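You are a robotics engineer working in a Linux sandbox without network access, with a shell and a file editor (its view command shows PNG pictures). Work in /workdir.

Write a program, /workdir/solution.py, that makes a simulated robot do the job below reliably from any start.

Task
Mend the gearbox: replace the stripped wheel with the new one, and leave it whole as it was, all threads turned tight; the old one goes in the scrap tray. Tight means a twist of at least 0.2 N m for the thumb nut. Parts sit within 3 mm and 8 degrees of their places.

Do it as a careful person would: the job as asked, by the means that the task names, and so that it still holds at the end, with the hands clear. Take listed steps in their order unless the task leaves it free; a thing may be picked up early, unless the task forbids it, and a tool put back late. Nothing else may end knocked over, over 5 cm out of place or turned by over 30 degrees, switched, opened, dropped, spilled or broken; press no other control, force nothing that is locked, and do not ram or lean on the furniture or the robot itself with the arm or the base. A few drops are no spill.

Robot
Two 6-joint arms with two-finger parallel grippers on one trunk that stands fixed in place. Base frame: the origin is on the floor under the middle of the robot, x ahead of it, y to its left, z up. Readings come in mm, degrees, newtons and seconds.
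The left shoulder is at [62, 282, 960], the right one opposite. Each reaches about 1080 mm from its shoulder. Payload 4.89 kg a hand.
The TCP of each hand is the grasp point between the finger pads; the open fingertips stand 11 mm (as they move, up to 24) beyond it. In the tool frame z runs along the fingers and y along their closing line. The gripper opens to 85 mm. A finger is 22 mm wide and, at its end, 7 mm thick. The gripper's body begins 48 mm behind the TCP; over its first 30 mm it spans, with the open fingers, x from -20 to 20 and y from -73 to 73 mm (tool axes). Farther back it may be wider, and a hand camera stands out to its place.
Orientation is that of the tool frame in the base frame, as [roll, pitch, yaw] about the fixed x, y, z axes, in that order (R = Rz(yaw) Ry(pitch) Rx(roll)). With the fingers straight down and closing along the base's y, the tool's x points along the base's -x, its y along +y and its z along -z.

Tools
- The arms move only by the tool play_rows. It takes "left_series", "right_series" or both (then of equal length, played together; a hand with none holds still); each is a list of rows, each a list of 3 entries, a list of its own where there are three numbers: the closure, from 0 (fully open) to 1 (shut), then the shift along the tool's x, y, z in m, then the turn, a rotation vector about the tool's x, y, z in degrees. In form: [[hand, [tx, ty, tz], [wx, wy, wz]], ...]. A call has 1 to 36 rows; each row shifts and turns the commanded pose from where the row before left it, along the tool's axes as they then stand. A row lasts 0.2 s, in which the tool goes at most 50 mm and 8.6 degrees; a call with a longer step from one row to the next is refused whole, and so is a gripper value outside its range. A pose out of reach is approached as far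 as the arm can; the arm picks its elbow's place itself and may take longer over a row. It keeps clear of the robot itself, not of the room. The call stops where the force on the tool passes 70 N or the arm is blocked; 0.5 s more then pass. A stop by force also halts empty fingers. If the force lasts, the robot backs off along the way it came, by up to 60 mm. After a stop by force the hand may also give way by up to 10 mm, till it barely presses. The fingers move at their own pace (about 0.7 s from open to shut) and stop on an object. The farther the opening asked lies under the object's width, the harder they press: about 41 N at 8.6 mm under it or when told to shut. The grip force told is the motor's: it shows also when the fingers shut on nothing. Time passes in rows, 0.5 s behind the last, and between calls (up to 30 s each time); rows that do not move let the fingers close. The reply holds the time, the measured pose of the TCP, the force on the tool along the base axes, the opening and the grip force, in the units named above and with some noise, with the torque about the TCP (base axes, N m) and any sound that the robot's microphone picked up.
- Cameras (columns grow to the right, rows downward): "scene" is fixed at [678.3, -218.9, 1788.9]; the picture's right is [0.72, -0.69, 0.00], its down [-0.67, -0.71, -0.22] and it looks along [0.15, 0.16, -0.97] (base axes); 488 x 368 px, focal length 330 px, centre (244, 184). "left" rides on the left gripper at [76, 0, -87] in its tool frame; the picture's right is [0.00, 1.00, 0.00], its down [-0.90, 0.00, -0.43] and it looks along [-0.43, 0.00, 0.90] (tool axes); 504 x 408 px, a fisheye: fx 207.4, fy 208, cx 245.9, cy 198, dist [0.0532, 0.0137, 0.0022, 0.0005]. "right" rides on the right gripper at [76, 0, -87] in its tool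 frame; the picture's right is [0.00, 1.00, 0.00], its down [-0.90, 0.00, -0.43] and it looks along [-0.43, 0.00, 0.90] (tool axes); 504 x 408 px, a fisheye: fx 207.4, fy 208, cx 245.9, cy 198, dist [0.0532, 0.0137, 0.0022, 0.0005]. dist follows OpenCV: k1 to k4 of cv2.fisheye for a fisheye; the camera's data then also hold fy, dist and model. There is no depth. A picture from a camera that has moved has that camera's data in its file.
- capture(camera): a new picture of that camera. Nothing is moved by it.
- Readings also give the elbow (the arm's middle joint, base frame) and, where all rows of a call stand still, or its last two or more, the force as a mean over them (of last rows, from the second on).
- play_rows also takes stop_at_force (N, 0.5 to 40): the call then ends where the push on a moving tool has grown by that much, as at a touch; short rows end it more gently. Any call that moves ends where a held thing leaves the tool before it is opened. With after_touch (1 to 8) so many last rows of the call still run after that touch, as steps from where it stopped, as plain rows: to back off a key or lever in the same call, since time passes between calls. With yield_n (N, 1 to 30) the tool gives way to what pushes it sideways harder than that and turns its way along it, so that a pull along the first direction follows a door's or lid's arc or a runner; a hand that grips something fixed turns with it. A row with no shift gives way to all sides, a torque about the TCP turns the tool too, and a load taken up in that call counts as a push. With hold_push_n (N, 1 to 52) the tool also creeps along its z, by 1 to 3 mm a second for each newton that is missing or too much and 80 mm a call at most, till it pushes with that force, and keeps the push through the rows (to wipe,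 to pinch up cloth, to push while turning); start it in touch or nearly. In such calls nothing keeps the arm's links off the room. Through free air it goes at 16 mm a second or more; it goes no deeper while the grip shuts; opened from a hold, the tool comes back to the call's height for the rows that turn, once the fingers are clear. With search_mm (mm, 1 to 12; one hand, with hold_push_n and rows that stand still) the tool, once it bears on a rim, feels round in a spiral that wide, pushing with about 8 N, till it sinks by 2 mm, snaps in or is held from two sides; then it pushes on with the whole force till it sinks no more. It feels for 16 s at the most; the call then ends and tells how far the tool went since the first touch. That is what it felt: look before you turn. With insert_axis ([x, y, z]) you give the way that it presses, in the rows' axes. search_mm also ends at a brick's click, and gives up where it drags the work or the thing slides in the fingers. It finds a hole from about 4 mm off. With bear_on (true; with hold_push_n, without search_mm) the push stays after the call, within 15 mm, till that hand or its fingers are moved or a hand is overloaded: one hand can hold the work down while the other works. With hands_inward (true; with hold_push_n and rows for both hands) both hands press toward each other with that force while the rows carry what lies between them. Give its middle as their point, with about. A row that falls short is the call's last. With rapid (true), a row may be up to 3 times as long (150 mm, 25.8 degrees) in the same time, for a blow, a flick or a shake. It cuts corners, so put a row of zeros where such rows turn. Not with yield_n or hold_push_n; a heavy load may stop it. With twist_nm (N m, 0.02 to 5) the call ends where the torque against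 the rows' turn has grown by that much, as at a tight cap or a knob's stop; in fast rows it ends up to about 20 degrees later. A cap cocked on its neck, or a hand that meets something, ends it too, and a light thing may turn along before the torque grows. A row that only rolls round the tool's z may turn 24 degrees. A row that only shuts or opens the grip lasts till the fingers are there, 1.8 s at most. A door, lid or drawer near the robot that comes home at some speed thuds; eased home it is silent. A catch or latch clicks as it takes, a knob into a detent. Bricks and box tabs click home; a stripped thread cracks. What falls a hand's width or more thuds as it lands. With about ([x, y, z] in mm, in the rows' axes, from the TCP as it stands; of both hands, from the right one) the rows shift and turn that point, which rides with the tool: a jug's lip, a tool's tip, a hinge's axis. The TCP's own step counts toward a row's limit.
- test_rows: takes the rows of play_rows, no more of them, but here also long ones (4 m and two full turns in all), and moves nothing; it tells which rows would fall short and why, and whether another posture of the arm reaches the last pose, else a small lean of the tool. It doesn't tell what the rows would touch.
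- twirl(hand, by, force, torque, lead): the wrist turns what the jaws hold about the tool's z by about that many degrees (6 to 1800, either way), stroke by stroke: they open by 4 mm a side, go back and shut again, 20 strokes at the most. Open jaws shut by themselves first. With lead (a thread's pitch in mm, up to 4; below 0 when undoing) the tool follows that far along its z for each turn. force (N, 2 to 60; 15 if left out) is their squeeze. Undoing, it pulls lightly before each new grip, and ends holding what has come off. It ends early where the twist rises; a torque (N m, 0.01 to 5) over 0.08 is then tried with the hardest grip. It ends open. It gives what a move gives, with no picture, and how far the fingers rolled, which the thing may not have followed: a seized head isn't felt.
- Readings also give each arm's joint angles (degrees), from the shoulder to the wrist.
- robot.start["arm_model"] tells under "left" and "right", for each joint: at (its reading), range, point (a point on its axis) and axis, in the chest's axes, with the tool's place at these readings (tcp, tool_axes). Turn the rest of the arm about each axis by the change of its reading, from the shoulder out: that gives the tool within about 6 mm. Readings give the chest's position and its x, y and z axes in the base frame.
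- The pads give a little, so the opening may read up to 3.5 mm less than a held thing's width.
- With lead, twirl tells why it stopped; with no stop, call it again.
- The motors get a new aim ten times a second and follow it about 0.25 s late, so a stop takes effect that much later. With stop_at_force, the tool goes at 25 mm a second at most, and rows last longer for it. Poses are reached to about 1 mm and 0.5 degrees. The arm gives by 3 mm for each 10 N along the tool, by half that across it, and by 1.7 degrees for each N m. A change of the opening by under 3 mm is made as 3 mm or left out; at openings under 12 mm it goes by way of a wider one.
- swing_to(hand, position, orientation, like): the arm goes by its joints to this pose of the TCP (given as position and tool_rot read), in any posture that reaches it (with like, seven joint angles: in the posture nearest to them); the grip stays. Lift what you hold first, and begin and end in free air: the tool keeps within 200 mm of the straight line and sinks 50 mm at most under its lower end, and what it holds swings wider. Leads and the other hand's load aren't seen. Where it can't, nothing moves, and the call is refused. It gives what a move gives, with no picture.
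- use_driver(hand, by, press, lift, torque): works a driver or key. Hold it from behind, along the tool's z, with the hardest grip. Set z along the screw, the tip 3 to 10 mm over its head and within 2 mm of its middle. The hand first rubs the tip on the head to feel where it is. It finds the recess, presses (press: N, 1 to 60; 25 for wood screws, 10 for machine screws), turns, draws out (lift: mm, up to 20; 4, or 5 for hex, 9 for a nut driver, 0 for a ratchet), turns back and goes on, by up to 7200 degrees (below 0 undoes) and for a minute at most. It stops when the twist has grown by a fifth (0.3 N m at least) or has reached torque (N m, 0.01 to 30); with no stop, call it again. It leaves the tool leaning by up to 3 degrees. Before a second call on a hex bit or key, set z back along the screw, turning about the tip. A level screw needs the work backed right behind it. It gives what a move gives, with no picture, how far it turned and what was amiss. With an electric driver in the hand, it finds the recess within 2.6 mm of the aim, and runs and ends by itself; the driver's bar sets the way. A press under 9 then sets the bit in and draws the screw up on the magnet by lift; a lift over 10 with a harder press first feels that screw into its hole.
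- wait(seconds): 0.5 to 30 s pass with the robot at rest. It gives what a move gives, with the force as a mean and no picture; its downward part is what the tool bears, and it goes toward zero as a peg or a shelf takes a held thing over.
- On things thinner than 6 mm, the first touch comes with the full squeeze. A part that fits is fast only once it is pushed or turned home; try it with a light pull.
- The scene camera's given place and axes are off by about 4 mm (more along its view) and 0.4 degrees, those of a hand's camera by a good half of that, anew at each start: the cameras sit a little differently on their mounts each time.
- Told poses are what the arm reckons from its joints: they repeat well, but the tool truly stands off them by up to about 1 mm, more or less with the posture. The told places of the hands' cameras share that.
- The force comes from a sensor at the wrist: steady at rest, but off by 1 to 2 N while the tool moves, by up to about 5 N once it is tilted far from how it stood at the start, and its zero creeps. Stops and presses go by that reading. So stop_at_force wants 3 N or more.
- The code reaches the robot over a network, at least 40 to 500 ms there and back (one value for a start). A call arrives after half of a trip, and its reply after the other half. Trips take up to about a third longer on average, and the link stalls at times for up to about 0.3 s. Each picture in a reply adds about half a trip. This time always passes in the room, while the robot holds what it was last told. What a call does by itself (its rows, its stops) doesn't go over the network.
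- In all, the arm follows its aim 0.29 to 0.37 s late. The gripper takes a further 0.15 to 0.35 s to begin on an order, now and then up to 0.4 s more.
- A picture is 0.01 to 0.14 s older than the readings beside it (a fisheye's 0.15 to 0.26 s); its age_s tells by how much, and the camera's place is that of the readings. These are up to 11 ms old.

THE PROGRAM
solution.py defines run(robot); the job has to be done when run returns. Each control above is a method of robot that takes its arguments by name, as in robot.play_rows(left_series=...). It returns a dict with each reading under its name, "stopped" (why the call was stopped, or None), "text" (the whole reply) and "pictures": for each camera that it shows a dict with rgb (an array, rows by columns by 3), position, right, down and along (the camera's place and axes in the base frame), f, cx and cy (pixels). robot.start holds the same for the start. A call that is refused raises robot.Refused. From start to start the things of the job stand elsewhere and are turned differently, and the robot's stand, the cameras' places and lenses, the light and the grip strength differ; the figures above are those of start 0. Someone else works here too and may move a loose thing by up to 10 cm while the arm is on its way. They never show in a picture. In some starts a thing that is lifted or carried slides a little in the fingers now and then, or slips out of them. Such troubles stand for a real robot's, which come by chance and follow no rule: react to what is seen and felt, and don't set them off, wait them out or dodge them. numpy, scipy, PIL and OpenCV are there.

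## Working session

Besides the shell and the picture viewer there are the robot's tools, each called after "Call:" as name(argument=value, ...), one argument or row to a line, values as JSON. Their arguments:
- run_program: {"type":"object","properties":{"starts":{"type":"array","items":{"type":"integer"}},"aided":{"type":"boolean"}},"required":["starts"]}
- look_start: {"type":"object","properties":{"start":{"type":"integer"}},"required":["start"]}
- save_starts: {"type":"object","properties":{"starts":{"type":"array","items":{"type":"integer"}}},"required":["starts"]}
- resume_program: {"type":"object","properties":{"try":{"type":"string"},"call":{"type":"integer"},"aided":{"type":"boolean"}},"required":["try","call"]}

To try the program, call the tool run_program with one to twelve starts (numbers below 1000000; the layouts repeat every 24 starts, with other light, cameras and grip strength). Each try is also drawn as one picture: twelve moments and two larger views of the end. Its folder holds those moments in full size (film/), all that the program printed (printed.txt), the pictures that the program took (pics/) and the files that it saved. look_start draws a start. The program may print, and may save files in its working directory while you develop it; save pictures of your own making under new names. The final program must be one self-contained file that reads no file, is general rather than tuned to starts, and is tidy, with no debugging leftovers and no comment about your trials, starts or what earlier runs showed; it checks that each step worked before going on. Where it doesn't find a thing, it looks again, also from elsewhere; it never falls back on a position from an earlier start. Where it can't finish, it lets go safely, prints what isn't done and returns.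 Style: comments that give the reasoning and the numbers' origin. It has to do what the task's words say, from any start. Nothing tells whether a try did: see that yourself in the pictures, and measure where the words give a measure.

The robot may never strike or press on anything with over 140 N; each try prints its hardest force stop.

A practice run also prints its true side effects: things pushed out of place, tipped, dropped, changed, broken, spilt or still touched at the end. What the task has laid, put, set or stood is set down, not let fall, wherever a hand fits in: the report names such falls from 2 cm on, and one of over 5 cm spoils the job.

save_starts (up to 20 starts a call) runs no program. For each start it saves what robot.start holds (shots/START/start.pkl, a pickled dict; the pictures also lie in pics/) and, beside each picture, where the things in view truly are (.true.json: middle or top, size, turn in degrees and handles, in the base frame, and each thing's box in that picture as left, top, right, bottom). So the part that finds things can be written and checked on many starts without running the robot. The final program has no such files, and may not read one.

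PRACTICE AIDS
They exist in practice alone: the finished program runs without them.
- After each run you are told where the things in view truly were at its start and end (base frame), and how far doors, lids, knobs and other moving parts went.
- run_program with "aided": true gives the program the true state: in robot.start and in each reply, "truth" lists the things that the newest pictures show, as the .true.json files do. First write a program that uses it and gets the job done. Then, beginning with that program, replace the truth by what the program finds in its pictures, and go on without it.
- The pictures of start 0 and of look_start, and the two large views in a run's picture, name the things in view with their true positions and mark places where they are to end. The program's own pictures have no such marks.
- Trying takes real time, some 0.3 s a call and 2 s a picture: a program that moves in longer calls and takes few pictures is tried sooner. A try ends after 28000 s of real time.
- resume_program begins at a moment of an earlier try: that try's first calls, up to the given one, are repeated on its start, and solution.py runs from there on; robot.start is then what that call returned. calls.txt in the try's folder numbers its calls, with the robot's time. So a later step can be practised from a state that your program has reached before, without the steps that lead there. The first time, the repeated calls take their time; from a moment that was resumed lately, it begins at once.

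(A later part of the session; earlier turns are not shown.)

```bash
cd /workdir && sed -n 330,760p src/e_job.py
```

```text
        """The nearest place with `room` of bare table all round, or None.

        reach: the hands that have to get there, each with its lean; kept: discs (middle, radius)
        to keep clear of as well.
        """
        bare = self.bare.copy()
        things = [(place(pose, KINDS[name].middle), 1.25 * KINDS[name].radius)
                  for name, pose in self.lying.items()] + list(kept)
        for box in (self.box, self.home):
            things += [(place(box, BOX_MIDDLE), 80.0), (place(box, EYE), 22.0)]
        for middle, radius in things:
            bare &= np.linalg.norm(GRID - middle[:2], axis=-1) > radius
        clear = ndimage.distance_transform_edt(np.pad(bare, 1))[1:-1, 1:-1] * CELL
        near = place(self.box, BOX_MIDDLE) if near is None else near
        spots = GRID[::2, ::2][clear[::2, ::2] > room]
        for xy in spots[np.argsort(np.linalg.norm(spots - near[:2], axis=1))]:
            # The margin on the reach lets the hand look at the thing and set it down off its middle.
            tcp = at_height(xy, self.table + 115.0)
            if all(hand.reaches(tcp, None, lean, WORK_STRETCH - 25.0) for hand, lean in reach):
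                return at_height(xy, self.table)
        return None

    @staticmethod
    def grasp_point(kind, pose, yaw, lean):
        """The pads' last 16 mm do the holding, so lean about their middle, 16.5 mm past the TCP."""
        pads = pose[:3] + [0.0, 0.0, kind.depth - 16.5 + 6.0 * np.sin(np.radians(abs(lean)))]
        return pads - 16.5 * attitude(yaw, lean)[:, 2]

    def posts(self, but):
        """The things on the table, but one, as upright posts (x, y, top, radius)."""
        def block(pose, middle, half, top):
            x, y = np.meshgrid(*(np.linspace(8.0 - h, h - 8.0, int(h / 5.0)) for h in half))
            tops = np.column_stack([x.ravel(), y.ravel(), np.full(x.size, top)]) + middle
            return [(*point, 8.0) for point in place(pose, tops)]

        def post(pose, at, top, radius):
            return [(*place(pose, at + np.array([0.0, 0.0, top])), radius)]

        posts = block(self.box, BOX_MIDDLE, BOX_HALF, COVER_TOP if self.covered else HOUSING_TOP)
        posts += post(self.box, EYE, 24.0, 20.0) + post(self.box, 0.0, BOX_TOP, 22.0 if self.covered else 15.0)
        for name, stud in NUTS.items():
            posts += post(self.box, stud, BOX_TOP, NUT.radius if name in self.fitted else 3.0)
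        for name, pose in self.lying.items():
            kind = KINDS[name]
            if kind is TRAY:
                posts += block(pose, 0.0, TRAY_HALF, TRAY_TOP)
            elif name != but:
                posts += post(pose, kind.middle, kind.face, 1.2 * kind.radius)
                posts += post(pose, 0.0, kind.depth - 8.0, kind.width / 2)
        return np.array(posts)

    def grasp_attitude(self, hand, kind, poses, best=None, loose=None):
        """The least lean, and a yaw, with which the hand reaches a part at all of these poses.

        best: the yaw to be preferred, or its opposite; loose: the part's name if it lies loose at
        the first pose, where the hand has to keep clear of what happens to be round it.
        """
        easy = hand.easy_yaw(max(poses, key=lambda pose: apart(pose, hand.base))[:3])
        best = easy if best is None else easy + wrap(best - easy, 180.0)
        posts = self.posts(loose) if loose else None
        ways = []
        for lean, swerve in itertools.product((0.0, 10.0, 20.0, 30.0, 40.0), SWERVES if loose else [0.0]):
            yaw = (easy if lean else best) + swerve
            points = [self.grasp_point(kind, pose, yaw, lean) for pose in poses]
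            if all(hand.reaches(at_height(p, self.table + CARRY + kind.depth), yaw, lean, WORK_STRETCH + 4.0)
                   for p in points):
                room = headroom(hand.balls(points[0], yaw, lean, kind.width + 14.0), posts) if loose else 0.0
                # The balls are some 4 mm larger than the fingers; a lean is worth 1 mm of room.
                ways.append((min(room, 0.0) - lean / 10.0, yaw, lean))
        return max(ways, key=lambda way: way[0])[1:] if ways else (None, None)

    def grasp(self, hand, kind, pose, yaw, lean=0.0):
        """Shut the fingers on a part. Raises Missed if they do not find it there."""
        tcp = self.grasp_point(kind, pose, yaw, lean)
        slack = 14.0 if hand.mount.any() else 22.0      # more for a camera that is not calibrated
        self.make_way(hand)
        hand.travel(tcp + [0.0, 0.0, 24.0], yaw, lean, self.floor(hand), gap=kind.width + slack)
        blocked = hand.feel_to(tcp[2] + 4.0, step=5.0)
        if not blocked:
            hand.align(tcp + [0.0, 0.0, 3.0], yaw)
            hand.feel_to(tcp[2])
            hand.set_gap(SHUT)
        if blocked or abs(hand.gap - kind.width) > 3.5:
            hand.release(kind.width + slack)
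            raise Missed(kind.name)
        # Shutting has centred the part between the pads.
        across = hand.axes[:, 1]
        hand.hold(kind, pose + np.append(across * ((hand.at - pose[:3]) @ across), 0.0))

    def lift(self, hand):
        """Draw the held part straight up; parts weigh 2.2 N at most, so 9 N means it is caught."""
        free = self.floor(hand)
        if hand.feel_to(min(hand.at[2] + 30.0, free), force=9.0, step=3.0):
            if hand.feel_to(free, force=9.0, yield_n=1.5):
                raise Unfinished(f"the {hand.load.name} is stuck")

    def set_down(self, hand, point, yaw=None):
        """Lower the held part until what lies at that height bears it, and let go.

        Returns the part's pose, or None if it met something else first.
        """
        kind, lean = hand.load, hand.level_lean
        yaw = hand.kept_yaw(point) if yaw is None else yaw
        tcp = hand.tcp_for(point, yaw)
        self.make_way(hand)
        hand.travel(at_height(tcp, self.floor(hand)), yaw, lean, self.floor(hand))
        force = 6.0 if kind is COVER else 4.0       # the table first takes over the cover's 2.2 N
        touched = hand.feel_to(tcp[2] + 6.0, force, step=5.0) or hand.feel_to(tcp[2] - 6.0, force)
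        if not touched or hand.at[2] > tcp[2] + 12.0:
            return None
        pose = np.append(at_height(hand.held_pose(), point[2]), hand.held_pose()[3])
        hand.release(kind.width + 14.0)
        hand.go(at_height(hand.aim_at, self.table + ROAM), step=20.0)
        return pose

    def parking_spot(self, hand, near):
        """Best is a place where the worker can take the held part again without leaning."""
        room, own = hand.load.room, (hand, hand.level_lean)
        # The cover needs most room, so the nuts leave its place alone if they can.
        for_cover = self.free_spot([own], COVER.room) if hand.load is NUT and self.covered else None
        wishes = [] if for_cover is None else [(0.0, [(for_cover, 80.0)])]
        for lean, kept in wishes + [(0.0, []), (20.0, [])]:
            spot = self.free_spot([own, (self.worker, lean)], room, near, kept)
            if spot is not None:
                return spot
        return None

    def park(self, hand, near=None):
        """Lay the held part on bare table."""
        kind = hand.load
        for attempt in range(4):
            spot = self.parking_spot(hand, near)
            if spot is not None:
                yaw = hand.easy_yaw(spot) if hand.level_lean else hand.kept_yaw(spot)
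                pose = self.set_down(hand, spot - turn(yaw + hand.grip[1]) @ kind.middle, yaw)
                if pose is not None:
                    self.lying[self.carried] = pose
                    return
            self.survey(attempt)
        raise Unfinished(f"there is no free place for the {kind.name}")

    def pick_up(self, name, hand, pose, yaw, lean=0.0):
        self.grasp(hand, KINDS[name], pose, yaw, lean)
        self.carried = name
        self.lying.pop(name, None)
        self.fitted.discard(name)
        taken = self.measure_held(hand) if hand is self.worker else None
        if taken is not None:
            hand.hold(hand.load, taken)
        self.lift(hand)

    def fetch(self, name, yaw):
        """Take a part from the table with the worker upright. A part that lies too far for that
        is first laid nearer, by the worker leaning or else by the helper.

        `yaw` gives the best yaw for the hand from the part's pose.
        """
        kind, hand = KINDS[name], self.worker
        for _ in range(5):
            pose = self.find(name, hand)
            # Whatever was in the fingers' way the last time may not be at another yaw.
            best, lean = self.grasp_attitude(hand, kind, [pose], yaw(pose) + 55.0 * self.misses, name)
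            if best is None or lean > 20.0:
                hand = self.nearer(pose)
                best, lean = self.grasp_attitude(hand, kind, [pose], None, name)
            if best is None:
                break
            self.pick_up(name, hand, pose, best, lean)
            if hand is self.worker and lean == 0.0:
                return
            self.park(hand, pose)
            hand = self.worker
        raise Unfinished(f"the {kind.name} does not come within reach")

    def measure_held(self, hand, view=None):
        """Where the held part shows in the hand's picture, if it hangs as deep as it was taken."""
        view = view or hand.view(self.table)
        view.usable[:] = 1
        pose, agreement = fit(view, hand.load, hand.held_pose(), 2.5, 3.0)
        return pose if agreement > 0.35 else None

    # ----- fitting parts together -----

    def seat(self, local, blocked_above, yaw, push):
        """Lower the held part into its place in the gearbox.

        local: that place in the gearbox's frame; blocked_above: how far over it the part stands
        when it has missed and bears on a rim. The chamfers take about 1 mm of error, so after
        a miss the neighbouring places are tried 1.3 mm apart.
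        """
        hand = self.worker
        tcp = hand.tcp_for(place(self.box, local), yaw)
        if not hand.reaches(at_height(tcp, self.floor(hand)), yaw, 0.0, FULL_STRETCH):
            return False
        hand.travel(tcp + [0.0, 0.0, blocked_above + 5.0], yaw, 0.0, self.floor(hand), step=15.0)
        shifts = [np.zeros(3)] + [r * heading(a) for r, step in ((1.3, 60), (2.5, 30)) for a in range(0, 360, step)]
        for shift in shifts:
            hand.align(tcp + shift + [0.0, 0.0, blocked_above + 2.5], yaw)
            if not hand.feel_to(tcp[2] - 5.0, force=6.0):
                return False
            for _ in range(3):
                if not 1.3 < hand.at[2] - tcp[2] < blocked_above - 2.0:
                    break
                # It is on a chamfer: push harder, and let that steer the hand.
                hand.feel_to(tcp[2] - 4.0, force=push, step=1.0, yield_n=1.0)
            if abs(hand.at[2] - tcp[2]) <= 1.3:
                return True
            hand.move(at_height(hand.aim_at, tcp[2] + blocked_above + 2.5), step=5.0)
        return False

    def install(self, name, blocked_above, push=12.0, raised=0.0):
        """Take a part from the table and seat it in the gearbox, or `raised` over its seat."""
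        kind, hand = KINDS[name], self.worker

        def pick_yaw(pose):
            """The cover is gripped along its length, where its weight cannot tip it; the wheel
            so that the turn to its place is shared between the two ends of the way."""
            if kind is COVER:
                return pose[3]
            return hand.easy_yaw(pose[:3]) - (wrap(self.box[3] - pose[3], 180.0) / 2 if kind.symmetry else 0.0)

        def place_yaw():
            easy = hand.easy_yaw(self.box[:3])
            if not kind.symmetry:
                return hand.kept_yaw(self.box[:3])
            return easy + wrap(self.box[3] - hand.grip[1] - easy, kind.symmetry)

        for attempt in range(6):
            self.bring_box_into_reach()
            self.fetch(name, pick_yaw)
            now = self.measure_held(hand, self.find_box(place_yaw()))
            # Two pictures of a part that sits fast in the fingers agree within 1 mm.
            if now is not None and (apart(now, hand.held_pose()) < 1.3 or attempt > 2):
                hand.grip = hand.grip[0], now[3] - hand.yaw
                if self.seat(PLACES[name] + [0.0, 0.0, raised], blocked_above, place_yaw(), push):
                    pose = hand.held_pose()
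                    hand.release(NUT_FREE_GAP if kind is NUT else kind.width + 14.0)
                    self.fitted.add(name)
                    return pose
            self.park(hand)         # it has slid in the fingers or does not go in: take it afresh
        raise Unfinished(f"the {kind.name} does not go into its place")

    def take_off(self, name):
        """Lift the cover or the bush off and lay it on the table."""
        kind, hand = KINDS[name], self.worker
        if name in self.fitted:
            self.find_box()
            self.bring_box_into_reach()
            pose = self.box + np.append(PLACES[name], 0.0)
            self.pick_up(name, hand, pose, *self.grasp_attitude(hand, kind, [pose], pose[3] if kind is COVER else None))
            self.park(hand)

    # ----- a part that has fallen -----

    def views_round(self, hand, point, kind):
        """Views of a point from both sides, from the robot and from above, without the floor, the
        leaflet and the known things that have the kind's colour."""
        alike = [(place(self.box, PLACES[name]), KINDS[name]) for name in self.fitted]
        alike += [(pose[:3], KINDS[name]) for name, pose in self.lying.items()]
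        discs = [(at + [0.0, 0.0, z], other.radius + 2.0) for at, other in alike if other in (NUT, BUSH)
                 for z in (2.0, other.face / 2, other.face)]
        if kind is NEW_WHEEL:
            discs = [(post[:3], post[3] + 3.0) for post in self.posts(None) if apart(post, self.box) < 110.0]
        self.make_way(hand)
        easy, views = hand.easy_yaw(point), []
        for ahead, aside in ((20.0, 140.0), (-60.0, 0.0), (20.0, -140.0), (70.0, 0.0)):
            where = self.look_pose(hand, point + aside * heading(easy + 90.0), ahead, 100.0, easy)
            if where is not None:
                hand.travel(*where, self.floor(hand), gap=OPEN, rest=2)
                views.append(self.picture(hand))
                views[-1].keep_to(self.ground, self.table)
                for disc in discs:
                    views[-1].ignore_disc(*disc)
        return views

    def make_out(self, views, kind, near):
        """A fallen part's origin and axes in these views, or None."""
        starts = [tipped(yaw, tilt) for tilt, count in ((0, 1), (45, 5), (90, 8), (135, 5), (180, 1))
                  for yaw in np.arange(count) * 360.0 / count]
        if kind is COVER:       # it is too wide to turn over, or far round, in so short a fall
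            starts = [turn(self.fallen[3] + by) for by in (0.0, 30.0, -30.0)]
        spots = agreed_spots(views, near, min(kind.radius, 30.0),
                             lambda view, points: own_colour(kind, view.colour(points)))
        fits = [fit_outline(views, kind, spot, starts, self.table, self.taken(spot, kind, None, kind.radius))
                for spot in spots[:3]]
        score, origin, axes = max(fits, key=lambda f: f[0], default=(0.0, None, None))
        if score > 0.44:        # a spot in a wide stretch of the colour would score 0.4
            # Most parts land level, and then their edges tell more than their outline; a nut's
            # outline is so nearly round that it may be any way up.
            half = np.array([0.0, 0.0, kind.drums[-1][1] / 2])
            level = fit_level(views, kind, np.append(origin + axes @ half - half, bearing(axes[:, 0])))
            if level is None or (kind is not NUT and axes[2, 2] < 0.8):
                return origin, axes
            if kind is NUT and level[2] < self.table - 4.0:     # 5 mm lower: it lies on its head
                return at_height(level, self.table + NUT.face), tipped(0.0, 180.0)
            return level[:3], turn(level[3])
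        if kind is NEW_WHEEL:   # it is as white as the housing; on that, go by the hole in its end
            for view in views:
                view.usable[:] = 1
            for spot in agreed_spots(views, place(self.box, BOX_MIDDLE), 10.0, square_hole):
                if apart(spot, self.box) < 90.0 and spot[2] > self.table + HOUSING_TOP + 4.0:
                    return spot - [0.0, 0.0, WHEEL_TOP], np.eye(3)
        return None

    def trace(self, kind):
        """Find the fallen part. Returns the hand that has seen it, and the part's origin and axes."""
        for xy in itertools.chain([self.fallen, self.box], self.sightings(kind, self.table)):
            near = at_height(xy, self.table)
            for _ in range(3):
                reached = self.worker.reaches(at_height(near, self.table + ROAM + HEAP), None, 15.0)
                hand = self.worker if reached else self.nearer(near)
                views = self.views_round(hand, near, kind)
                pose = self.make_out(views, kind, near) if len(views) > 1 else None
                if pose is None:
                    break
                if apart(pose[0], near) < 45.0:
                    return hand, *pose
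                near = at_height(pose[0], self.table)       # seen from one side only: go round it
        raise Unfinished(f"the fallen {kind.name} is nowhere to be seen")

    def fallen_grips(self, hand, kind, origin, axis):
        """Ways to grip a part across its axis, the best first: (tcp, yaw, lean, width, skew).

        The skew is how much farther back than the hand the part's top leans.
        """
        posts, easy = self.posts(None), hand.easy_yaw(origin)
        ways = []
        yaws = np.arange(0.0, 360.0, 30.0 if abs(axis[2]) > 0.97 else 180.0) + bearing(axis)
        for (low, high, radius), yaw, lean in itertools.product(kind.drums, easy + wrap(yaws - easy), LEANS):
            skew = wrap(np.degrees(np.arctan2(-axis @ heading(yaw), axis[2])) - lean, 180.0 if kind is BUSH else 360.0)
            # A narrow stretch can only be had from its own end.
            if radius < kind.radius - 3.0 and (high - low < 8.0 or abs(wrap(skew + 180.0 * (low == 0))) > 35.0):
                continue
            tcp = self.pinch(origin + axis * (low + high) / 2, yaw, lean, 2 * radius)
            if hand.reaches(at_height(tcp, self.floor(hand) + 20.0), yaw, lean) and upright_enough(yaw, lean):
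                room = headroom(hand.balls(tcp, yaw, lean, 2 * radius + 12.0), posts)
                # Laying it down at another lean rights it by the difference; 10 degrees are worth 1 mm of room.
                left = min(abs(skew + other) for other in LEANS)
                score = min(room, 0.0) - (left + 0.2 * abs(lean) + 0.02 * abs(yaw - easy)) / 10.0
                ways.append((score, tcp, yaw, lean, 2 * radius, skew))
        return [way[1:] for way in sorted(ways, key=lambda way: -way[0])]

    def pinch(self, point, yaw, lean, width):
        """The TCP that has a point 4 mm inside the fingertips, near their low corner, and that
        corner 1.5 mm or more over the table."""
        axes, tip = attitude(yaw, lean), tip_length(width)
        tcp = point - axes @ [8.0 * np.sin(np.radians(lean)), 0.0, tip - 4.0]
        corner = tcp + axes @ [11.0 * np.sign(lean), 0.0, tip]
        return tcp + [0.0, 0.0, max(self.table + 1.5 - corner[2], 0.0)]

    def pinch_up(self, hand, kind, origin, tcp, yaw, lean, width):
        """Grip a fallen part and lift it. False if the fingers do not get hold of it."""
        over = tcp + [0.0, 0.0, 35.0]
        if not hand.can_follow([(at_height(tcp, self.floor(hand)), yaw, lean), (tcp, yaw, lean)]):
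            return False
        hand.travel(over, yaw, lean, self.floor(hand), gap=width + 14.0)
        if hand.feel_to(tcp[2], step=3.0):
            hand.move(hand.at + [0.0, 0.0, 1.5])
        if hand.at[2] < tcp[2] + 12.0:
            hand.set_gap(SHUT)
        if abs(hand.gap - width) < 4.0:
            hand.hold(kind, np.append(origin, self.fallen[3]))
            if not hand.feel_to(hand.at[2] + 30.0, force=9.0, step=3.0, yield_n=2.0):
                return True
            hand.feel_to(tcp[2])
        hand.release(width + 14.0)
        hand.go(at_height(hand.at, self.floor(hand)), step=20.0)
        return False

    def lay_righted(self, hand, skew):
        """Lay the held part on bare table as nearly upright as the hand can lean. Returns where."""
        kind, posts = hand.load, self.posts(None)
        middle = hand.grip[0] + hand.axes.T @ turn(hand.held_pose()[3]) @ kind.middle
        # A part that takes a second turn needs more room, for the hand that leans to grip it.
        spares = (35.0, 60.0, 0.0) if abs(skew) > 70.0 else (0.0, 25.0, 50.0)
        for lean, spare in itertools.product(sorted(LEANS, key=lambda lean: abs(skew + lean)), spares):
            spot = self.free_spot([(hand, 0.0)], kind.room + spare, hand.at)
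            # Leaning sideways costs no reach, and leaves the part lying well for the next grip.
            for yaw in (90.0, -90.0, 60.0, -60.0, 120.0, -120.0, 0.0) if spot is not None else ():
                tcp = self.pinch(spot + [0.0, 0.0, 8.0], yaw, lean, hand.gap)
                tcp -= at_height(attitude(yaw, lean) @ middle, 0.0) * (kind is COVER)
                high = at_height(tcp, self.floor(hand))
                if not (upright_enough(yaw, lean) and hand.reaches(high, yaw, lean)
                        and headroom(hand.balls(tcp, yaw, lean, hand.gap + 14.0), posts) > 0.0
                        and hand.can_follow([(high, yaw, lean), (tcp, yaw, lean)])):
                    continue
                hand.go(at_height(hand.aim_at, max(high[2], hand.aim_at[2])))
                hand.level_lean = lean
                hand.go(high, yaw)
                force = 6.0 if kind is COVER else 4.0
                if not hand.feel_to(tcp[2] + 40.0, force, step=5.0) and hand.feel_to(tcp[2] - 10.0, force):
                    hand.release(hand.gap + 14.0)
                    hand.go(at_height(hand.at, self.floor(hand)), step=20.0)
                    return np.append(spot, hand.held_pose()[3])
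                hand.go(high)
        raise Unfinished(f"there is no free place for the {kind.name}")

    def retrieve(self):
        """Get the part that has slipped to lie flat and right side up on the table again."""
        name, kind, misses = self.carried, KINDS[self.carried], 0
        for _ in range(10):
            hand, origin, axes = self.trace(kind)
            axis, middle = axes[:, 2], origin + axes @ kind.middle
            self.fallen = np.append(origin, bearing(axes[:, 0]) if kind is COVER else 0.0)
            upright = (abs(axis[2]) if kind is BUSH else axis[2]) > 0.9
            low = lowest(kind, origin, axis) - self.table
            threaded = [nut for nut, stud in NUTS.items() if kind is NUT and nut not in self.fitted and upright
                        and apart(origin, place(self.box, stud)) < 5.0 and low < STUD_TOP - 1.0]
            if threaded:        # the nuts are all alike, so it now counts as that stud's own
                if threaded[0] != name:
                    self.lying[name] = self.lying.pop(threaded[0])
                self.fitted.add(threaded[0])
                self.raised[threaded[0]], self.fallen = THREAD, None
                return self.undo_nut(threaded[0])
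            if upright and low < 7.0 and not self.taken(middle, kind, None):
                self.lying[name], self.fallen = self.pose_at(kind, middle, self.table), None
                return None
            ways = self.fallen_grips(hand, kind, origin, axis)
            if not ways:
                break
            *grip, skew = ways[2 * misses % len(ways)]
            if self.pinch_up(hand, kind, origin, *grip):
                self.fallen, misses = self.lay_righted(hand, skew), 0
            else:
                misses += 1
        raise Unfinished(f"the fallen {kind.name} cannot be picked up")

    # ----- nuts -----

    def plan_steadying(self, box, stud):
        """Ways for one hand to press on the gearbox while the other turns the nut on a stud.
```

```bash
cd /workdir && sed -n 760,1146p src/e_job.py; cat src/z_dev.py; cat build.sh sl.sh
```

```text
        """Ways for one hand to press on the gearbox while the other turns the nut on a stud.

        Returns (turning hand, its middle yaw, the other's TCP, yaw and lean): the best one for
        each hand and place to press on, the roomiest first.
        """
        nut = place(box, stud + [0.0, 0.0, COVER_TOP + NUT.depth])
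        # The boss and the nuts, as balls 8 mm under their tops.
        raised = np.array([np.append(place(box, s + [0.0, 0.0, BOX_TOP - 8.0]), r)
                           for s, r in ((np.zeros(3), 23.0), *((s, 14.0) for s in STUDS))])
        # To press on: the other nuts, and the cover's two free corners, 12 mm in from its edge.
        points = [s + [0.0, 0.0, BOX_TOP] for name, s in NUTS.items() if name in self.fitted]
        points += [[x, 61.0, COVER_TOP] for x in (-44.0, 44.0)]
        plans = []
        for turner, point in itertools.product(self.hands, place(box, points)):
            holder = self.other(turner)
            if apart(point, nut) < 60.0 or turner.stretch(at_height(nut, self.table + ROAM)) > WORK_STRETCH + 3.0:
                continue
            middles = turner.easy_yaw(nut) + np.arange(-120.0, 121.0, 30.0)
            swept = [np.vstack([turner.balls(nut, middle + side * SWEEP / 2, 0.0, NUT_FREE_GAP)
                                for side in (-1, 0, 1)]) for middle in middles]
            around = np.array([ball for ball in raised if apart(ball, point) > 1.0])
            ways = []
            for swerve, lean in itertools.product(SWERVES, (30.0, 45.0)):
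                yaw = holder.easy_yaw(point) + swerve
                tcp = point - attitude(yaw, lean) @ [11.0, 0.0, tip_length(SHUT)]    # the tips' low edge
                balls = holder.balls(tcp, yaw, lean, SHUT)
                if not holder.reaches(tcp + [0.0, 0.0, 25.0], yaw, lean) or clearance(balls, around) < 3.0:
                    continue
                room = [clearance(balls, s) for s in swept]
                if max(room) > 12.0:
                    # Over 45 mm of room gain nothing; then the plainer posture is better, and
                    # the hand that saw the nut with its own camera.
                    score = min(max(room), 45.0) - 0.1 * (abs(swerve) + lean) + 8.0 * (turner is self.worker)
                    ways.append((score, turner, middles[np.argmax(room)], tcp, yaw, lean))
            plans += sorted(ways, key=lambda way: -way[0])[:1]
        return [plan[1:] for plan in sorted(plans, key=lambda plan: -plan[0])]

    def steady(self, hand, tcp, yaw, lean):
        """Press the gearbox down with a hand's shut fingertips. False if it cannot get there."""
        over = tcp + [0.0, 0.0, 22.0]
        back = over - 90.0 * attitude(yaw, lean)[:, 2] - 40.0 * heading(yaw)
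        if not hand.can_follow([(back, yaw, lean), (over, yaw, lean), (tcp, yaw, lean)]):
            return False
        if not (hand.move(back, yaw, lean, SHUT) or hand.move(over, yaw, lean, step=25.0, rest=3)):
            free = hand.force
            if hand.feel_to(tcp[2] - 6.0, step=4.0) and abs(hand.at[2] - tcp[2]) < 5.0:
                # The arm gives sideways as it pushes. That is steered out, or the tips, which
                # have little friction, would creep off.
                for _ in range(7):
                    missing = [0.0, 0.0, STEADY_PUSH] - (hand.force - free)
                    if np.linalg.norm(missing) < 3.5:
                        break
                    hand.move(hand.aim_at - missing * [0.15, 0.15, 0.35], yaw, lean, step=3.0, rest=3)
                if abs(hand.at[2] - tcp[2]) < 5.0 and hand.force[2] - free[2] > STEADY_PUSH / 2:
                    return True
        self.unsteady(hand)
        return False

    def unsteady(self, hand):
        if hand.at[2] < self.table + ROAM + 40.0:
            hand.move(hand.at + [0.0, 0.0, 22.0], step=8.0)
            hand.move(hand.at - 90.0 * hand.axes[:, 2] - 40.0 * heading(hand.yaw))
        self.rest(hand)

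    def find_nut(self, stud, raised=0.0):
        """The middle of the nut on a stud, at the height of the TCP that turns it; or None."""
        view = self.find_box()
        if self.box_stretch(self.worker, self.box) > WORK_STRETCH + 3.0:
            self.bring_box_into_reach()
            view = self.find_box()
        guess = np.append(place(self.box, stud + [0.0, 0.0, COVER_TOP + raised]), 0.0)
        pose, agreement = fit(view, NUT, guess, 2.0)
        if agreement < 0.5:
            pose = self.look(self.worker, NUT, guess, 2.0)[0]
        if pose is None or apart(pose, guess) > 3.0:
            return None
        return (pose[:3] + guess[:3]) / 2 + [0.0, 0.0, NUT.depth]

    def over_nut(self, hand, tcp, yaw):
        """Open fingers round a nut on its stud. False if they land on something."""
        self.make_way(hand)
        hand.travel(tcp + [0.0, 0.0, 20.0], yaw, 0.0, self.floor(hand), gap=NUT_FREE_GAP + 3.0)
        if hand.feel_to(tcp[2] + 2.0, step=4.0):
            return False
        hand.align(tcp, yaw)
        return True

    def turn_held_nut(self, stud, way, work):
        """Hold the housing with one hand, and let the other do `work` on a seated nut, which
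        turns it by SWEEP at the most, raising (way 1) or lowering (-1) the yaw.

        Returns what `work` returns.
        """
        tried = 0
        for _ in range(9):
            tcp = self.find_nut(stud)
            if tcp is None:
                continue
            plans = self.plan_steadying(self.box, stud)
            if tried >= min(len(plans), 3):
                # The arms are in each other's way; nearer the robot they have more ways to stand.
                self.draw_box_nearer(30.0, lambda box: len(self.plan_steadying(box, stud)) > 1)
                tried = 0
                continue
            hand, middle, *holding = plans[tried]
            tried += 1
            first = middle - way * SWEEP / 2
            if not self.over_nut(hand, tcp, first) or not self.steady(self.other(hand), *holding):
                continue
            result = work(hand, tcp, first)
            hand.set_gap(NUT_FREE_GAP)
            hand.move(tcp, first)
            self.unsteady(self.other(hand))
            if result is not None:
                return result
        raise Unfinished("a nut cannot be turned with the housing held")

    def stroke(self, tcp, by, row=ROLL_ROW, press=0.0, **options):
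        """One stroke on a nut: wind the open hand back, grip, and turn it along its thread.

        Returns how far it turned, whether it was stopped, and the free hand's vertical force.
        """
        hand = self.worker
        first = hand.easy_yaw(tcp) - np.sign(by) * STROKE / 2
        hand.asked_gap = NUT_FREE_GAP
        hand.play([[closure(NUT_FREE_GAP), STILL, STILL]] + hand.roll_rows(first - hand.yaw + 1e-3, NUT_FREE_GAP))
        hand.move(tcp, first, rest=2)
        free = hand.force[2]
        hand.asked_gap = NUT_SPIN_GAP
        rows = [[closure(NUT_SPIN_GAP), STILL, STILL], [closure(NUT_SPIN_GAP), [0.0, 0.0, press / 1000.0], STILL]]
        stopped = hand.play(rows + hand.roll_rows(by, NUT_SPIN_GAP, -PITCH * by / 360.0, row), **options)
        if abs(hand.gap - NUT.width) > 3.0:
            hand.set_gap(NUT_FREE_GAP)
            raise Missed(NUT.name)
        return abs(hand.yaw - first), stopped is not None, free

    @staticmethod
    def loosen(hand, tcp, first):
        """The twist is gone some 15 degrees after the start; SWEEP leaves the nut running free."""
        hand.set_gap(SHUT)
        if abs(hand.gap - NUT.width) > 3.0:
            return None
        hand.play(hand.roll_rows(SWEEP, SHUT, row=6.0))
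        return True

    def break_nut_free(self, stud):
        """The housing's own friction on the table mostly holds it; if it turns along, hold it."""
        hand = self.worker
        for _ in range(3):
            tcp = self.find_nut(stud)
            if tcp is None or not self.over_nut(hand, tcp, hand.easy_yaw(tcp)):
                continue
            yaw = self.box[3]
            done = self.loosen(hand, tcp, hand.yaw)
            hand.set_gap(NUT_FREE_GAP)
            if done:
                self.find_box(moved_by_me=True)
                if abs(self.box[3] - yaw) > SWEEP / 4:
                    self.turn_held_nut(stud, 1, self.loosen)
                return
        raise Unfinished("a nut is not where it should be")

    def reach_nut(self, name, way):
        """Bring the worker's open fingers round a loose nut on its stud, wound back for a stroke
        that raises (way 1) or lowers (-1) the yaw. Returns the TCP for that nut when seated."""
        up = [0.0, 0.0, np.clip(self.raised[name], 0.0, THREAD)]
        tcp = self.find_nut(NUTS[name], up[2])
        if tcp is None or not self.over_nut(self.worker, tcp, self.worker.easy_yaw(tcp) - way * STROKE / 2):
            raise Missed(name)
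        return tcp - up

    def undo_nut(self, name):
        hand = self.worker
        if name not in self.fitted:
            return
        if self.raised[name] == 0.0:
            self.break_nut_free(NUTS[name])
            self.raised[name] = PITCH * SWEEP / 360.0
        seated = self.reach_nut(name, 1)
        binds = self.raised[name] >= THREAD
        for _ in range(14):
            tcp = seated + [0.0, 0.0, min(self.raised[name], THREAD)]
            if binds:       # a nut that has dropped on the thread's start has to go on a little first
                self.stroke(tcp, -120.0, twist_nm=0.12)
            turned, binds, free = self.stroke(tcp, STROKE, twist_nm=0.12)      # less than turns the housing
            self.raised[name] += PITCH * turned / 360.0
            if binds:
                hand.set_gap(NUT_FREE_GAP)
                seated = self.reach_nut(name, -1)
            elif self.raised[name] > THREAD - 0.5 and self.lift_nut(name, free):
                return self.park(hand)
        raise Unfinished("a nut does not come off its stud")

    def lift_nut(self, name, free):
        """Pull by 1.8 mm: a nut still on its thread holds the arm back with about 5 N against the
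        force `free`. If this one does not, lift it off."""
        hand, start = self.worker, self.worker.aim_at
        hand.move(start + [0.0, 0.0, 1.8], rest=3)
        if free - hand.force[2] < 1.8:
            hand.hold(NUT, np.append(hand.at - [0.0, 0.0, NUT.depth], 0.0))
            self.carried = name
            self.fitted.discard(name)
            hand.set_gap(SHUT)
            if not hand.feel_to(hand.at[2] + 10.0):
                return True
            hand.load = None
            self.fitted.add(name)
        hand.move(start)
        return False

    def run_down_nut(self, name):
        """Set a nut on its stud and spin it down until it bears on the cover."""
        hand = self.worker
        if name in self.fitted:
            seated = self.reach_nut(name, -1)
        else:
            pose = self.install(name, STUD_TOP - COVER_TOP - THREAD, 8.0, THREAD)
            seated, self.raised[name] = at_height(pose, self.table + COVER_TOP + NUT.depth), THREAD
        stops = 0
        while self.raised[name] > -4.0 * PITCH and stops < 4:
            tcp = seated + [0.0, 0.0, max(self.raised[name], 1.0)]
            # 0.08 N m is well under what turns the housing; near the end go slower, as the stop comes late.
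            row = 12.0 if self.raised[name] < 1.5 * PITCH else ROLL_ROW
            turned, stopped, _ = self.stroke(tcp, -STROKE, row, press=0.8, twist_nm=0.08)
            self.raised[name] -= PITCH * turned / 360.0
            stops += stopped
            if stopped and self.raised[name] < 0.7 * PITCH:
                hand.set_gap(NUT_FREE_GAP)
                return
        hand.set_gap(NUT_FREE_GAP)
        raise Unfinished("a nut does not run down its stud")

    @staticmethod
    def tighten(hand, tcp, first):
        """Turn a seated nut until the pads ride over its knurls, which limits the twist to about
        0.35 N m. Returns the twist that three readings reached, or None if that is too little.

        Whatever slips, all that the wrist feels has gone through the nut. twist_nm is not used:
        after its stop the arm springs back, against the thread.
        """
        zero = np.mean([hand.settle().torque[2] for _ in range(2)])
        twists = []
        for _ in range(5):
            hand.set_gap(SHUT)
            if abs(hand.gap - NUT.width) > 3.0:
                return None
            for _ in range(7):
                hand.play(hand.roll_rows(-SWEEP / 7, SHUT, row=4.0))
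                twists.append(hand.torque[2] - zero)
            twist = sorted(twists)[-3]
            if twist > TIGHTEN_TO:
                break
            hand.set_gap(NUT_FREE_GAP)
            hand.move(tcp, first)
        return twist if twist > TIGHT + 0.02 else None

    def tighten_nut(self, name):
        print(f"The {name} took a twist of {self.turn_held_nut(NUTS[name], -1, self.tighten):.2f} N m.")

    # ----- the steps -----

    def wheel_in_tray(self, hand):
        """Is most of a wheel's brown face to be seen between the tray's walls?"""
        tray = self.find(TRAY.name, hand)
        view = self.look(hand, TRAY, tray, height=TRAY.stand_off)[1] or self.picture(hand)
        x, y = np.meshgrid(*(np.arange(4.0 - h, h - 4.0, 2.0) for h in TRAY_HALF))
        points = place(tray, np.dstack([x, y, np.full_like(x, TRAY_FLOOR + WHEEL_FACE)]))
        return 4.0 * (is_brown(view.colour(points)) & view.sees(points)).sum() > 0.4 * np.pi * OLD_WHEEL.radius ** 2

    def scrap_old_wheel(self):
        """With the hand that has to lean least to reach both the wheel and the tray; if neither
        does, the worker lays it down between them first."""
        name = OLD_WHEEL.name
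        for _ in range(5):
            if TRAY.name not in self.lying:
                self.find(TRAY.name, self.worker)
            if name in self.fitted:
                self.find_box()
                pose, loose = self.box + np.append(PLACES[name], 0.0), None
            elif name in self.lying:
                pose, loose = self.find(name, self.nearer(self.lying[name])), name
            else:
                return
            tray = self.lying[TRAY.name]
            ways = [(*self.grasp_attitude(hand, OLD_WHEEL, poses, None, loose), hand)
                    for poses in ([pose, tray], [pose]) for hand in (self.worker, self.helper)]
            ways = [way for way in ways[:2] if way[0] is not None] or [way for way in ways if way[0] is not None]
            if not ways:
                break
            yaw, lean, hand = min(ways, key=lambda way: way[1])
            self.pick_up(name, hand, pose, yaw, lean)
            if self.grasp_attitude(hand, OLD_WHEEL, [tray])[0] is not None:
                tray = self.find(TRAY.name, hand)
            point, yaw = tray[:3] + [0.0, 0.0, TRAY_FLOOR], hand.easy_yaw(tray[:3])
            reached = hand.reaches(hand.tcp_for(at_height(point, self.table + CARRY), yaw), yaw, lean, FULL_STRETCH)
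            pose = self.set_down(hand, point, yaw) if reached else None
            if pose is None:
                self.park(hand, tray)
            elif self.wheel_in_tray(hand):
                return
            else:       # the tray was moved while the hand was on its way
                self.lying[name] = np.append(at_height(pose, self.table), pose[3])
        raise Unfinished("the stripped wheel does not get into the tray")

    def put_box_back(self):
        self.find_box()
        for _ in range(3):
            if apart(self.box, self.home) > 12.0 or abs(self.box[3] - self.home[3]) > 10.0:
                self.slide_box(self.home)

    def steps(self):
        """(What it does, the method, its arguments). The heights are how far over its seat a part
        stands when it has missed: the wheel on the housing, the bush on the hub, the cover on
        the studs."""
        return [("find the gearbox", self.prepare, ()),
                *((f"undo {name}", self.undo_nut, (name,)) for name in NUTS),
                ("take off the cover", self.take_off, (COVER.name,)),
                ("take off the bush", self.take_off, (BUSH.name,)),
                ("put the stripped wheel in the tray", self.scrap_old_wheel, ()),
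                ("put in the new wheel", self.install, (NEW_WHEEL.name, 24.0, 15.0)),
                ("put on the bush", self.install, (BUSH.name, WHEEL_TOP - WHEEL_FACE)),
                ("put on the cover", self.install, (COVER.name, STUD_TOP - HOUSING_TOP)),
                *((f"run down {name}", self.run_down_nut, (name,)) for name in NUTS),
                *((f"tighten {name}", self.tighten_nut, (name,)) for name in NUTS),
                ("leave the gearbox where it stood", self.put_box_back, ())]

    def persist(self, step, arguments):
        """Do a step; begin it again after a grasp that missed, or once a fallen part is back."""
        self.misses = 0
        for _ in range(8):
            try:
                if self.fallen is not None:
                    self.retrieve()
                return step(*arguments)
            except Slipped:
                print(f"The {self.carried} slipped out of the fingers.")
                hand = next(hand for hand in self.hands if hand.load)
                self.fallen, hand.load = hand.held_pose(), None
            except Missed:
                self.misses += 1
        raise Unfinished("the part cannot be kept in the fingers")

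    def leave(self):
        """Lay down what is still held, open the fingers and draw both hands back."""
        for hand in sorted(self.hands, key=lambda hand: hand.load is None):
            try:
                if hand.load:
                    self.park(hand)
            except (Unfinished, Slipped, self.robot.Refused):
                pass
            try:
                if hand.load and hand.gap > hand.load.width - 5.0:
                    hand.feel_to(self.table + tip_length(hand.gap) + 1.0)
                hand.release(min(max(hand.gap, hand.asked_gap) + 12.0, OPEN))
                self.rest(hand)
            except (Unfinished, Slipped, self.robot.Refused) as trouble:
                print(f"The {hand.side} hand did not get back to rest: {trouble}")


def upright_enough(yaw, lean):
    """The wrist may lean toward the robot or sideways, but not away, where the leaflet stands."""
    return attitude(yaw, lean)[0, 2] > -0.4


def clearance(balls, others):
    distances = np.linalg.norm(balls[:, None, :3] - others[:, :3], axis=-1)
    return (distances - balls[:, 3:] - others[:, 3]).min()


def headroom(balls, posts):
    """The least distance between balls and upright posts."""
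    beside = np.linalg.norm(balls[:, None, :2] - posts[:, :2], axis=-1) - posts[:, 3]
    above = balls[:, 2:3] - posts[:, 2]
    return (np.hypot(np.maximum(beside, 0.0), np.maximum(above, 0.0)) - balls[:, 3:]).min()


def run(robot):
    job = Job(robot)
    steps = job.steps()
    try:
        while steps:
            job.persist(*steps[0][1:])
            steps.pop(0)
        print("The gearbox is mended.")
    except (Unfinished, robot.Refused) as trouble:
        print(f"Stopped, as {trouble}. Not done: {'; '.join(step[0] for step in steps)}.")
    job.leave()


# ===== development wrapper =====
import functools as _ft, traceback as _tb
np.set_printoptions(precision=2, suppress=True, linewidth=200)
import builtins as _b
_F=open('log.txt','w')
def print(*a,**k): _b.print(*a,file=_F,flush=True,**k)
_G={'t':0,'truth':[],'n':0}
_NAMES={'cover':'gear cover','housing':'gear housing','bush':'bronze bush'}
def _truth(kind,pose):
    c=place(pose,kind.middle); t=[x for x in _G['truth'] if x['name']==_NAMES.get(kind.name,kind.name) and 'centre' in x]
    if not t: return ''
    t=min(t,key=lambda x:apart(x['centre'],c))
    return 'err %s dz %.1f yaw %.1f tilt %s'%(c[:2]-t['centre'][:2],pose[2]-t['foot_top_z'][0],wrap(pose[3]-t['yaw'],kind.symmetry) if kind.symmetry else 0,t['tilt'])
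class _Robot:
    def __init__(s,r): s.r=r; s.start=r.start; s.Refused=r.Refused
    def __getattr__(s,name):
        f=getattr(s.r,name)
        def g(**kw):
            r=f(**kw); _G['t']=r.get('time',_G['t']); _G['n']+=1
            if name=='capture': _G['truth']=r.get('truth',[])
            extra=[l for l in r['text'].split('\n') if not l.startswith(('time','chest','left_','right_','truth','left joints','right joints')) and l.strip()]
            extra=[l for l in extra if 'changed by as much' not in l and 'grew by the amount' not in l and not l.startswith(('pictures','taken'))]
            if name=='test_rows' and 'fall short' not in r['text'] and _G.setdefault('tr',0): extra=[]
            if name=='test_rows': _G['tr']=1
            if extra: print('   !%.0f #%d %s'%(_G['t'],_G['n'],name),' | '.join(extra)[:300])
            return r
        return g
_fit=fit
def fit(view,kind,guess,span=5.0,yaw_span=5.0):
    p,q=_fit(view,kind,guess,span,yaw_span); print('   fit%.0f #%d'%(_G['t'],_G['n']),kind.name,p,'q%.2f'%q,_truth(kind,p)); return p,q
_fm=fit_mount
def fit_mount(*a):
    r=_fm(*a); print('   mount',*r); return r
def _log(cls,name,show):
    f=getattr(cls,name)
    @_ft.wraps(f)
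    def g(self,*a,**k):
        try: r=f(self,*a,**k)
        except Exception as e:
            print('  %s%.0f raised %r'%(name,_G['t'],e)); raise
        print('  %s %.0f #%d'%(name,_G['t'],_G['n']),show(self,a,k,r)); return r
    setattr(cls,name,g)
_h=lambda h:'%s %s y%.1f l%.1f F%s T%.2f gap%.1f'%(h.side[0],h.at,h.yaw,h.lean,h.force,h.torque[2],h.gap)
_log(Hand,'feel_to',lambda s,a,k,r:'to %.1f %s %s %s'%(a[0],k or '',r,_h(s)))
_log(Hand,'align',lambda s,a,k,r:'%s err %s %.1f'%(s.side[0],s.at-a[0],s.yaw-a[1]))
_log(Job,'stroke',lambda s,a,k,r:'%.0f %s %.1f e%s %s'%(*r,s.worker.at-a[0],_h(s.worker)))
_play=Hand.play
import random as _rn
_INJ=globals().get('INJECT'); _R=_rn.Random(); _CNT={}
_ji=Job.__init__
def _j(s,r): _ji(s,r); _G['job']=s
Job.__init__=_j
def _inject(h,rows,k):
    j=_G['job']
    if not _INJ or not h.load or j.fallen is not None or j.carried in j.fitted or j.carried is None or (h.load is COVER and j.covered) or KINDS[j.carried] is not h.load: return
    mv=[i for i,r in enumerate(rows[:36]) if np.linalg.norm(r[1])>5e-4]
    key=(h.load.name,NEW_WHEEL.name in j.fitted)
    if not mv or _CNT.get(key,0)>=_INJ.get(h.load.name,0): return
    i=_R.choice(mv); p=h.aim_at.copy(); A=h.aim_axes.copy()
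    for _,sh,ro in rows[:i+1]: p=p+A@sh*1000; A=A@Rotation.from_rotvec(ro,degrees=True).as_matrix()
    d=apart(p,place(j.box,BOX_MIDDLE))
    if _R.random()>(0.3 if d<85 and p[2]>j.floor(h)-12 else 0.05): return
    _CNT[key]=_CNT.get(key,0)+1; kind=h.load; h.load=None; i=max(i-1,0)
    _play(h,rows[:i]+[[closure(kind.width+22),r[1],r[2]] for r in rows[i:i+3]],**k); _play(h,[[closure(kind.width+22),STILL,STILL]]*3)
    h.load=kind; print('DROP',j.carried,'at',p-place(j.box,BOX_MIDDLE)); raise Slipped(kind.name)
def _p(self,rows,**k):
    try: _inject(self,rows,k); r=_play(self,rows,**k)
    except Slipped as e:
        print('  SLIP %.0f #%d'%(_G['t'],_G['n']),e,_h(self))
        t=self.robot.capture(camera=self.side).get('truth',[])+self.robot.capture(camera='scene').get('truth',[])
        print('    ',[(x['centre'],x['tilt']) for x in t if x['name']==_NAMES.get(str(e),str(e))])
        raise
    if len(rows)==2 and rows[0][0]==1 and -4.1<-rows[0][2][2]<-3: print('    T%.2f'%self.torque[2],end='')
    return r
Hand.play=_p
_log(Job,'steady',lambda s,a,k,r:'%s %s %s'%(r,a[1],_h(a[0])))
_log(Job,'grasp',lambda s,a,k,r:'%s %s grip %s'%(a[1].name,_h(a[0]),a[0].grip[0]))
_log(Job,'seat',lambda s,a,k,r:'%s'%r)
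_log(Job,'park',lambda s,a,k,r:'%s %s'%(s.carried,s.lying.get(s.carried)))
_log(Job,'pinch_up',lambda s,a,k,r:'%s tcp %s yaw %.0f lean %.0f w %.0f %s'%(r,*a[3:],_h(a[0])))
_log(Job,'lay_righted',lambda s,a,k,r:'skew %.0f %s %s'%(a[1],r,_h(a[0])))
import pickle as _pk
_REC=[]
_mo=Job.make_out
def _m(s,views,kind,near):
    hid=[v.usable.copy() for v in views]; r=_mo(s,views,kind,near)
    T=[x for x in _G['truth'] if x['name']==_NAMES.get(kind.name,kind.name) and 'centre' in x]
    c=None if r is None else r[0]+r[1]@(kind.middle+[0,0,kind.drums[-1][1]/2])
    T=sorted(T,key=lambda x:apart(x['centre'],near if c is None else c))
    print('  OUT %.0f #%d'%(_G['t'],_G['n']),kind.name,len(views),'none' if r is None else 'tilt %.0f az %.0f low %.1f'%(np.degrees(np.arccos(r[1][2,2])),bearing(r[1][:,2]),lowest(kind,r[0],r[1][:,2])-s.table),T and (T[0]['centre'],T[0]['tilt'],None if c is None else c-T[0]['centre']))
    _REC.append(dict(kind=kind.name,near=near,table=s.table,box=s.box,fallen=s.fallen,lying=dict(s.lying),fitted=set(s.fitted),truth=T,views=[dict(pic=v.lens,at=v.tool[0],axes=v.tool[1],gap=v.tool[2],mount=s.worker.mount*v.calibrated,usable=h) for v,h in zip(views,hid)])); _pk.dump(_REC,open('outs.pkl','wb'))
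    return r
Job.make_out=_m
_log(Job,'retrieve',lambda s,a,k,r:'%s %s'%(s.carried,s.lying.get(s.carried)))
_log(Job,'wheel_in_tray',lambda s,a,k,r:'%s'%r)
_log(Job,'measure_held',lambda s,a,k,r:'HELD %s'%(None if r is None else r-a[0].held_pose()))
_pers=Job.persist
def _pe(s,step,a): print('STEP',step.__name__,a); return _pers(s,step,a)
Job.persist=_pe
_log(Job,'survey',lambda s,a,k,r:'')
_pr=Job.prepare
def prepare(s): _pr(s); cv2.imwrite('ground.png',(s.ground*120+s.bare*120).astype(np.uint8)[::-1,::-1])
Job.prepare=prepare
_log(Job,'prepare',lambda s,a,k,r:'worker %s table %.1f %s'%(s.worker.side,s.table,s.lying))
_log(Job,'slide_box',lambda s,a,k,r:'%s -> %s'%(a[0],s.box))
_run=run
def run(robot):
    try: _run(_Robot(robot))
    except Exception:
        print('CRASH',_G['t'],_G['n'],_tb.format_exc()[-900:])
        for c in ('left','right','scene'): robot.capture(camera=c)
    _F.close()
#!/bin/bash
cd /workdir; cat src/[a-y]_*.py > clean.py
if [ "$1" = final ]; then cp clean.py solution.py; else cat clean.py $1 src/z_dev.py > solution.py; fi; python3 -m py_compile solution.py
#!/bin/bash
for r in $(ls -dv runs/$1*); do echo "== $r $(tail -2 $r/log.txt | grep -i 'mended\|Stopped\|Error' | cut -c1-90) $(grep -o 'twist of [0-9.]*' $r/log.txt | cut -d' ' -f3 | tr '\n' ' ')"; python3 -c "
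import sys,re
L=[l.strip() for l in open('$r/log.txt')]; o=''; n=0
for l in L:
    if l.startswith('SLIP'): o+='\n'+' '.join(l.split()[1:2]+l.split()[3:5])[:13]+': '; n=0
    elif l.startswith('OUT'):
        n+=1
        if n>5: continue
        m=re.search(r'(none|tilt \d+).*?\(\[([^]]*)\], (\d+), (?:array\(\[([^]]*)\]|None)',l)
        if not m: o+='[?] '; continue
        e='' if not m[4] else 'e%.0f'%sum(float(x)**2 for x in m[4].split(','))**.5
        o+='[%s/%s %s%s]'%(m[1].replace('tilt ',''),m[3],e,' @'+m[2].replace('.0','').replace(' ','') if n==1 else '')
    elif l.startswith('pinch_up') and n<=5: o+='+' if 'True' in l else '-'
    elif l.startswith('retrieve'): o+='FAIL' if 'raised' in l else 'ok'
    elif 'raised Missed' in l: o+='M'
if o: print(o.strip())"; done
```

```bash
cd /workdir && sed -n 24,48p src/e_job.py; cat to.py; cat ed.py; ls runs | tail -12; ls runs/028_start2; ls shots | head -40
```

```text
PLACES = {name: np.array([0.0, 0.0, z]) for name, z in (
    (OLD_WHEEL.name, WHEEL_SEAT), (NEW_WHEEL.name, WHEEL_SEAT), (BUSH.name, WHEEL_SEAT + WHEEL_FACE),
    (COVER.name, HOUSING_TOP))} | {name: stud + [0.0, 0.0, COVER_TOP] for name, stud in NUTS.items()}


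class Job:
    def __init__(self, robot):
        self.robot = robot
        self.hands = [Hand(robot, "left"), Hand(robot, "right")]
        self.worker, self.helper = self.hands
        self.table = TABLE
        self.top = None             # cells within the table's edges
        self.bare = None            # those of them last seen as bare table
        self.ground = None          # the bare table at the start, with the things on it filled in
        self.box = None             # pose of the housing
        self.home = None            # where the housing is to be left
        self.fitted = {OLD_WHEEL.name, BUSH.name, COVER.name, *NUTS}    # parts in the gearbox
        self.lying = {}             # name -> pose of the things on the table
        self.raised = dict.fromkeys(NUTS, 0.0)      # how far over its seat each nut is on its stud
        self.carried = None         # name of the part that was gripped last
        self.misses = 0             # grasps that found nothing, in this step
        self.fallen = None          # if that part has slipped: about where it is

    @property
    def covered(self):
import pickle,glob,types,sys,time,cv2,numpy as np
exec(open('clean.py').read())
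np.set_printoptions(precision=1,suppress=True,linewidth=170)
K={k.name:k for k in KINDS.values()}
def outs(pat,first=99):
    R=[]
    for f in sorted(glob.glob(pat+'/outs.pkl')):
        for r in pickle.load(open(f,'rb'))[:first]:
            r['V']=[]
            for v in r['views']:
                V=View(v['pic'],r['table'],types.SimpleNamespace(**v)); r['V'].append(V)
            r['k']=K[r['kind']]; R.append(r)
    return R
def sheet(ims,f,cols=4):
    while len(ims)%cols: ims.append(ims[0]*0)
    cv2.imwrite(f,np.vstack([np.hstack(ims[i:i+cols]) for i in range(0,len(ims),cols)]))
def est(r): return Job.make_out(types.SimpleNamespace(fallen=r['fallen'],table=r['table'],box=r['box']),r['V'],r['k'],r['near'])
def pics(r,pose,n=130):
    k=r['k']; c=np.array(r['truth'][0]['centre'],float); ims=[]
    for v in r['V']:
        half=1.3*k.radius+6; u,w=np.meshgrid(*[np.linspace(-half,half,n)]*2); sq=v.axes.T[:2]-np.outer(v.axes.T[:2]@(c-v.at),c-v.at)/((c-v.at)@(c-v.at)); sq=np.linalg.qr(sq.T)[0].T; pts=c+np.dstack([u,w])@sq
        a,b=v.project(pts); im=cv2.remap(v.lens['rgb'][:,:,::-1],a.astype('f'),b.astype('f'),cv2.INTER_CUBIC); m=(own_colour(k,v.colour(pts))*v.sees(pts)*255).astype(np.uint8); m=np.dstack([m]*3)
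        if pose is not None:
            d=(inside_outline(k,*pose,v.at[None],(pts-v.at).reshape(-1,3))>0).reshape(n,n); e=d^ndimage.binary_erosion(d); m[e]=(255,0,255)
        ims+=[im,m]
    return ims
def est(r):
    j=Job.__new__(Job); j.fallen=r['fallen']; j.table=r['table']; j.box=r['box']; j.lying=r.get('lying',{}); j.fitted=r.get('fitted',set())
    for v,d in zip(r['V'],r['views']):
        v.usable[:]=1
        if 'usable' in d: v.usable[:]=d['usable']; continue
        v.keep_to((GRID[...,0]>640)&(GRID[...,0]<1020)&(abs(GRID[...,1])<620),r['table'])
        for h in d['hidden']: v.ignore_disc(*h)
    return j.make_out(r['V'],r['k'],r['near'])
_fo=fit_outline; CON=[]
def fit_outline(*a):
    r=_fo(*a); CON.append(round(float(r[0]),2)); return r
def one(a):
    CON.clear(); s=one_(a); return s+' '+str([float(c) for c in CON])
def one_(a):
    i,r=a; t=time.time(); p=est(r); k=r['k']; i=str(i)+('L' if p is not None and abs(p[1][2,2])==1 else '')
    if p is None or not r['truth']: return '%s %s none %s'%(i,k.name,r['truth'] and r['truth'][0]['tilt'])
    c=p[0]+p[1]@(k.middle+[0,0,k.drums[-1][1]/2]); T=min(r['truth'],key=lambda x:apart(x['centre'],c)); tilt=np.degrees(np.arccos(p[1][2,2])); tt=T['tilt']
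    if k is BUSH: tilt,tt=min(tilt,180-tilt),min(tt,180-tt)
    return '%s %s z%.0f tilt %.0f/%d err %s %.0fs %s'%(i,k.name,T['centre'][2]-740,tilt,tt,c-T['centre'],time.time()-t,'<<<' if abs(tilt-tt)>15 or np.linalg.norm(c-T['centre'])>4 else '')
if __name__=='__main__':
    import multiprocessing as mp
    R=sum((outs(p) for p in sys.argv[1:]),[])
    near=lambda r:any(apart(x['centre'],r['near'])<130 and x['centre'][0]<1030 for x in r['truth'])
    R=[r for i,r in enumerate(R) if near(r) or i%5==0]
    def job(i): return ('' if near(R[i]) else 'ABSENT ')+one((i,R[i]))
    with mp.Pool(2) as P: print('\n'.join(P.map(job,range(len(R)))))
class F:
    def __init__(s,p): s.p='/workdir/src/'+p; s.s=open(s.p).read()
    def rep(s,a,b):
        assert s.s.count(a)==1,(s.s.count(a),a); s.s=s.s.replace(a,b); s.w()
    def between(s,a,b,new):
        assert s.s.count(a)==1,(s.s.count(a),a); i=s.s.index(a); j=s.s.index(b,i); s.s=s.s[:i]+new+s.s[j:]; s.w()
    def w(s): open(s.p,'w').write(s.s)
A,B,C,D,E,Z=(F(x) for x in ('a_head.py','b_shapes.py','c_vision.py','d_hand.py','e_job.py','z_dev.py'))
027_start13
027_start16
027_start17
027_start2
027_start4
027_start6
028_start12
028_start13
028_start17
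028_start2
028_start4
028_start6
calls.txt
film
film.png
ground.png
log.txt
outs.pkl
pics
printed.txt
solution.py
0
1
10
11
12
13
14
15
16
17
18
19
2
3
4
5
6
7
8
9
```

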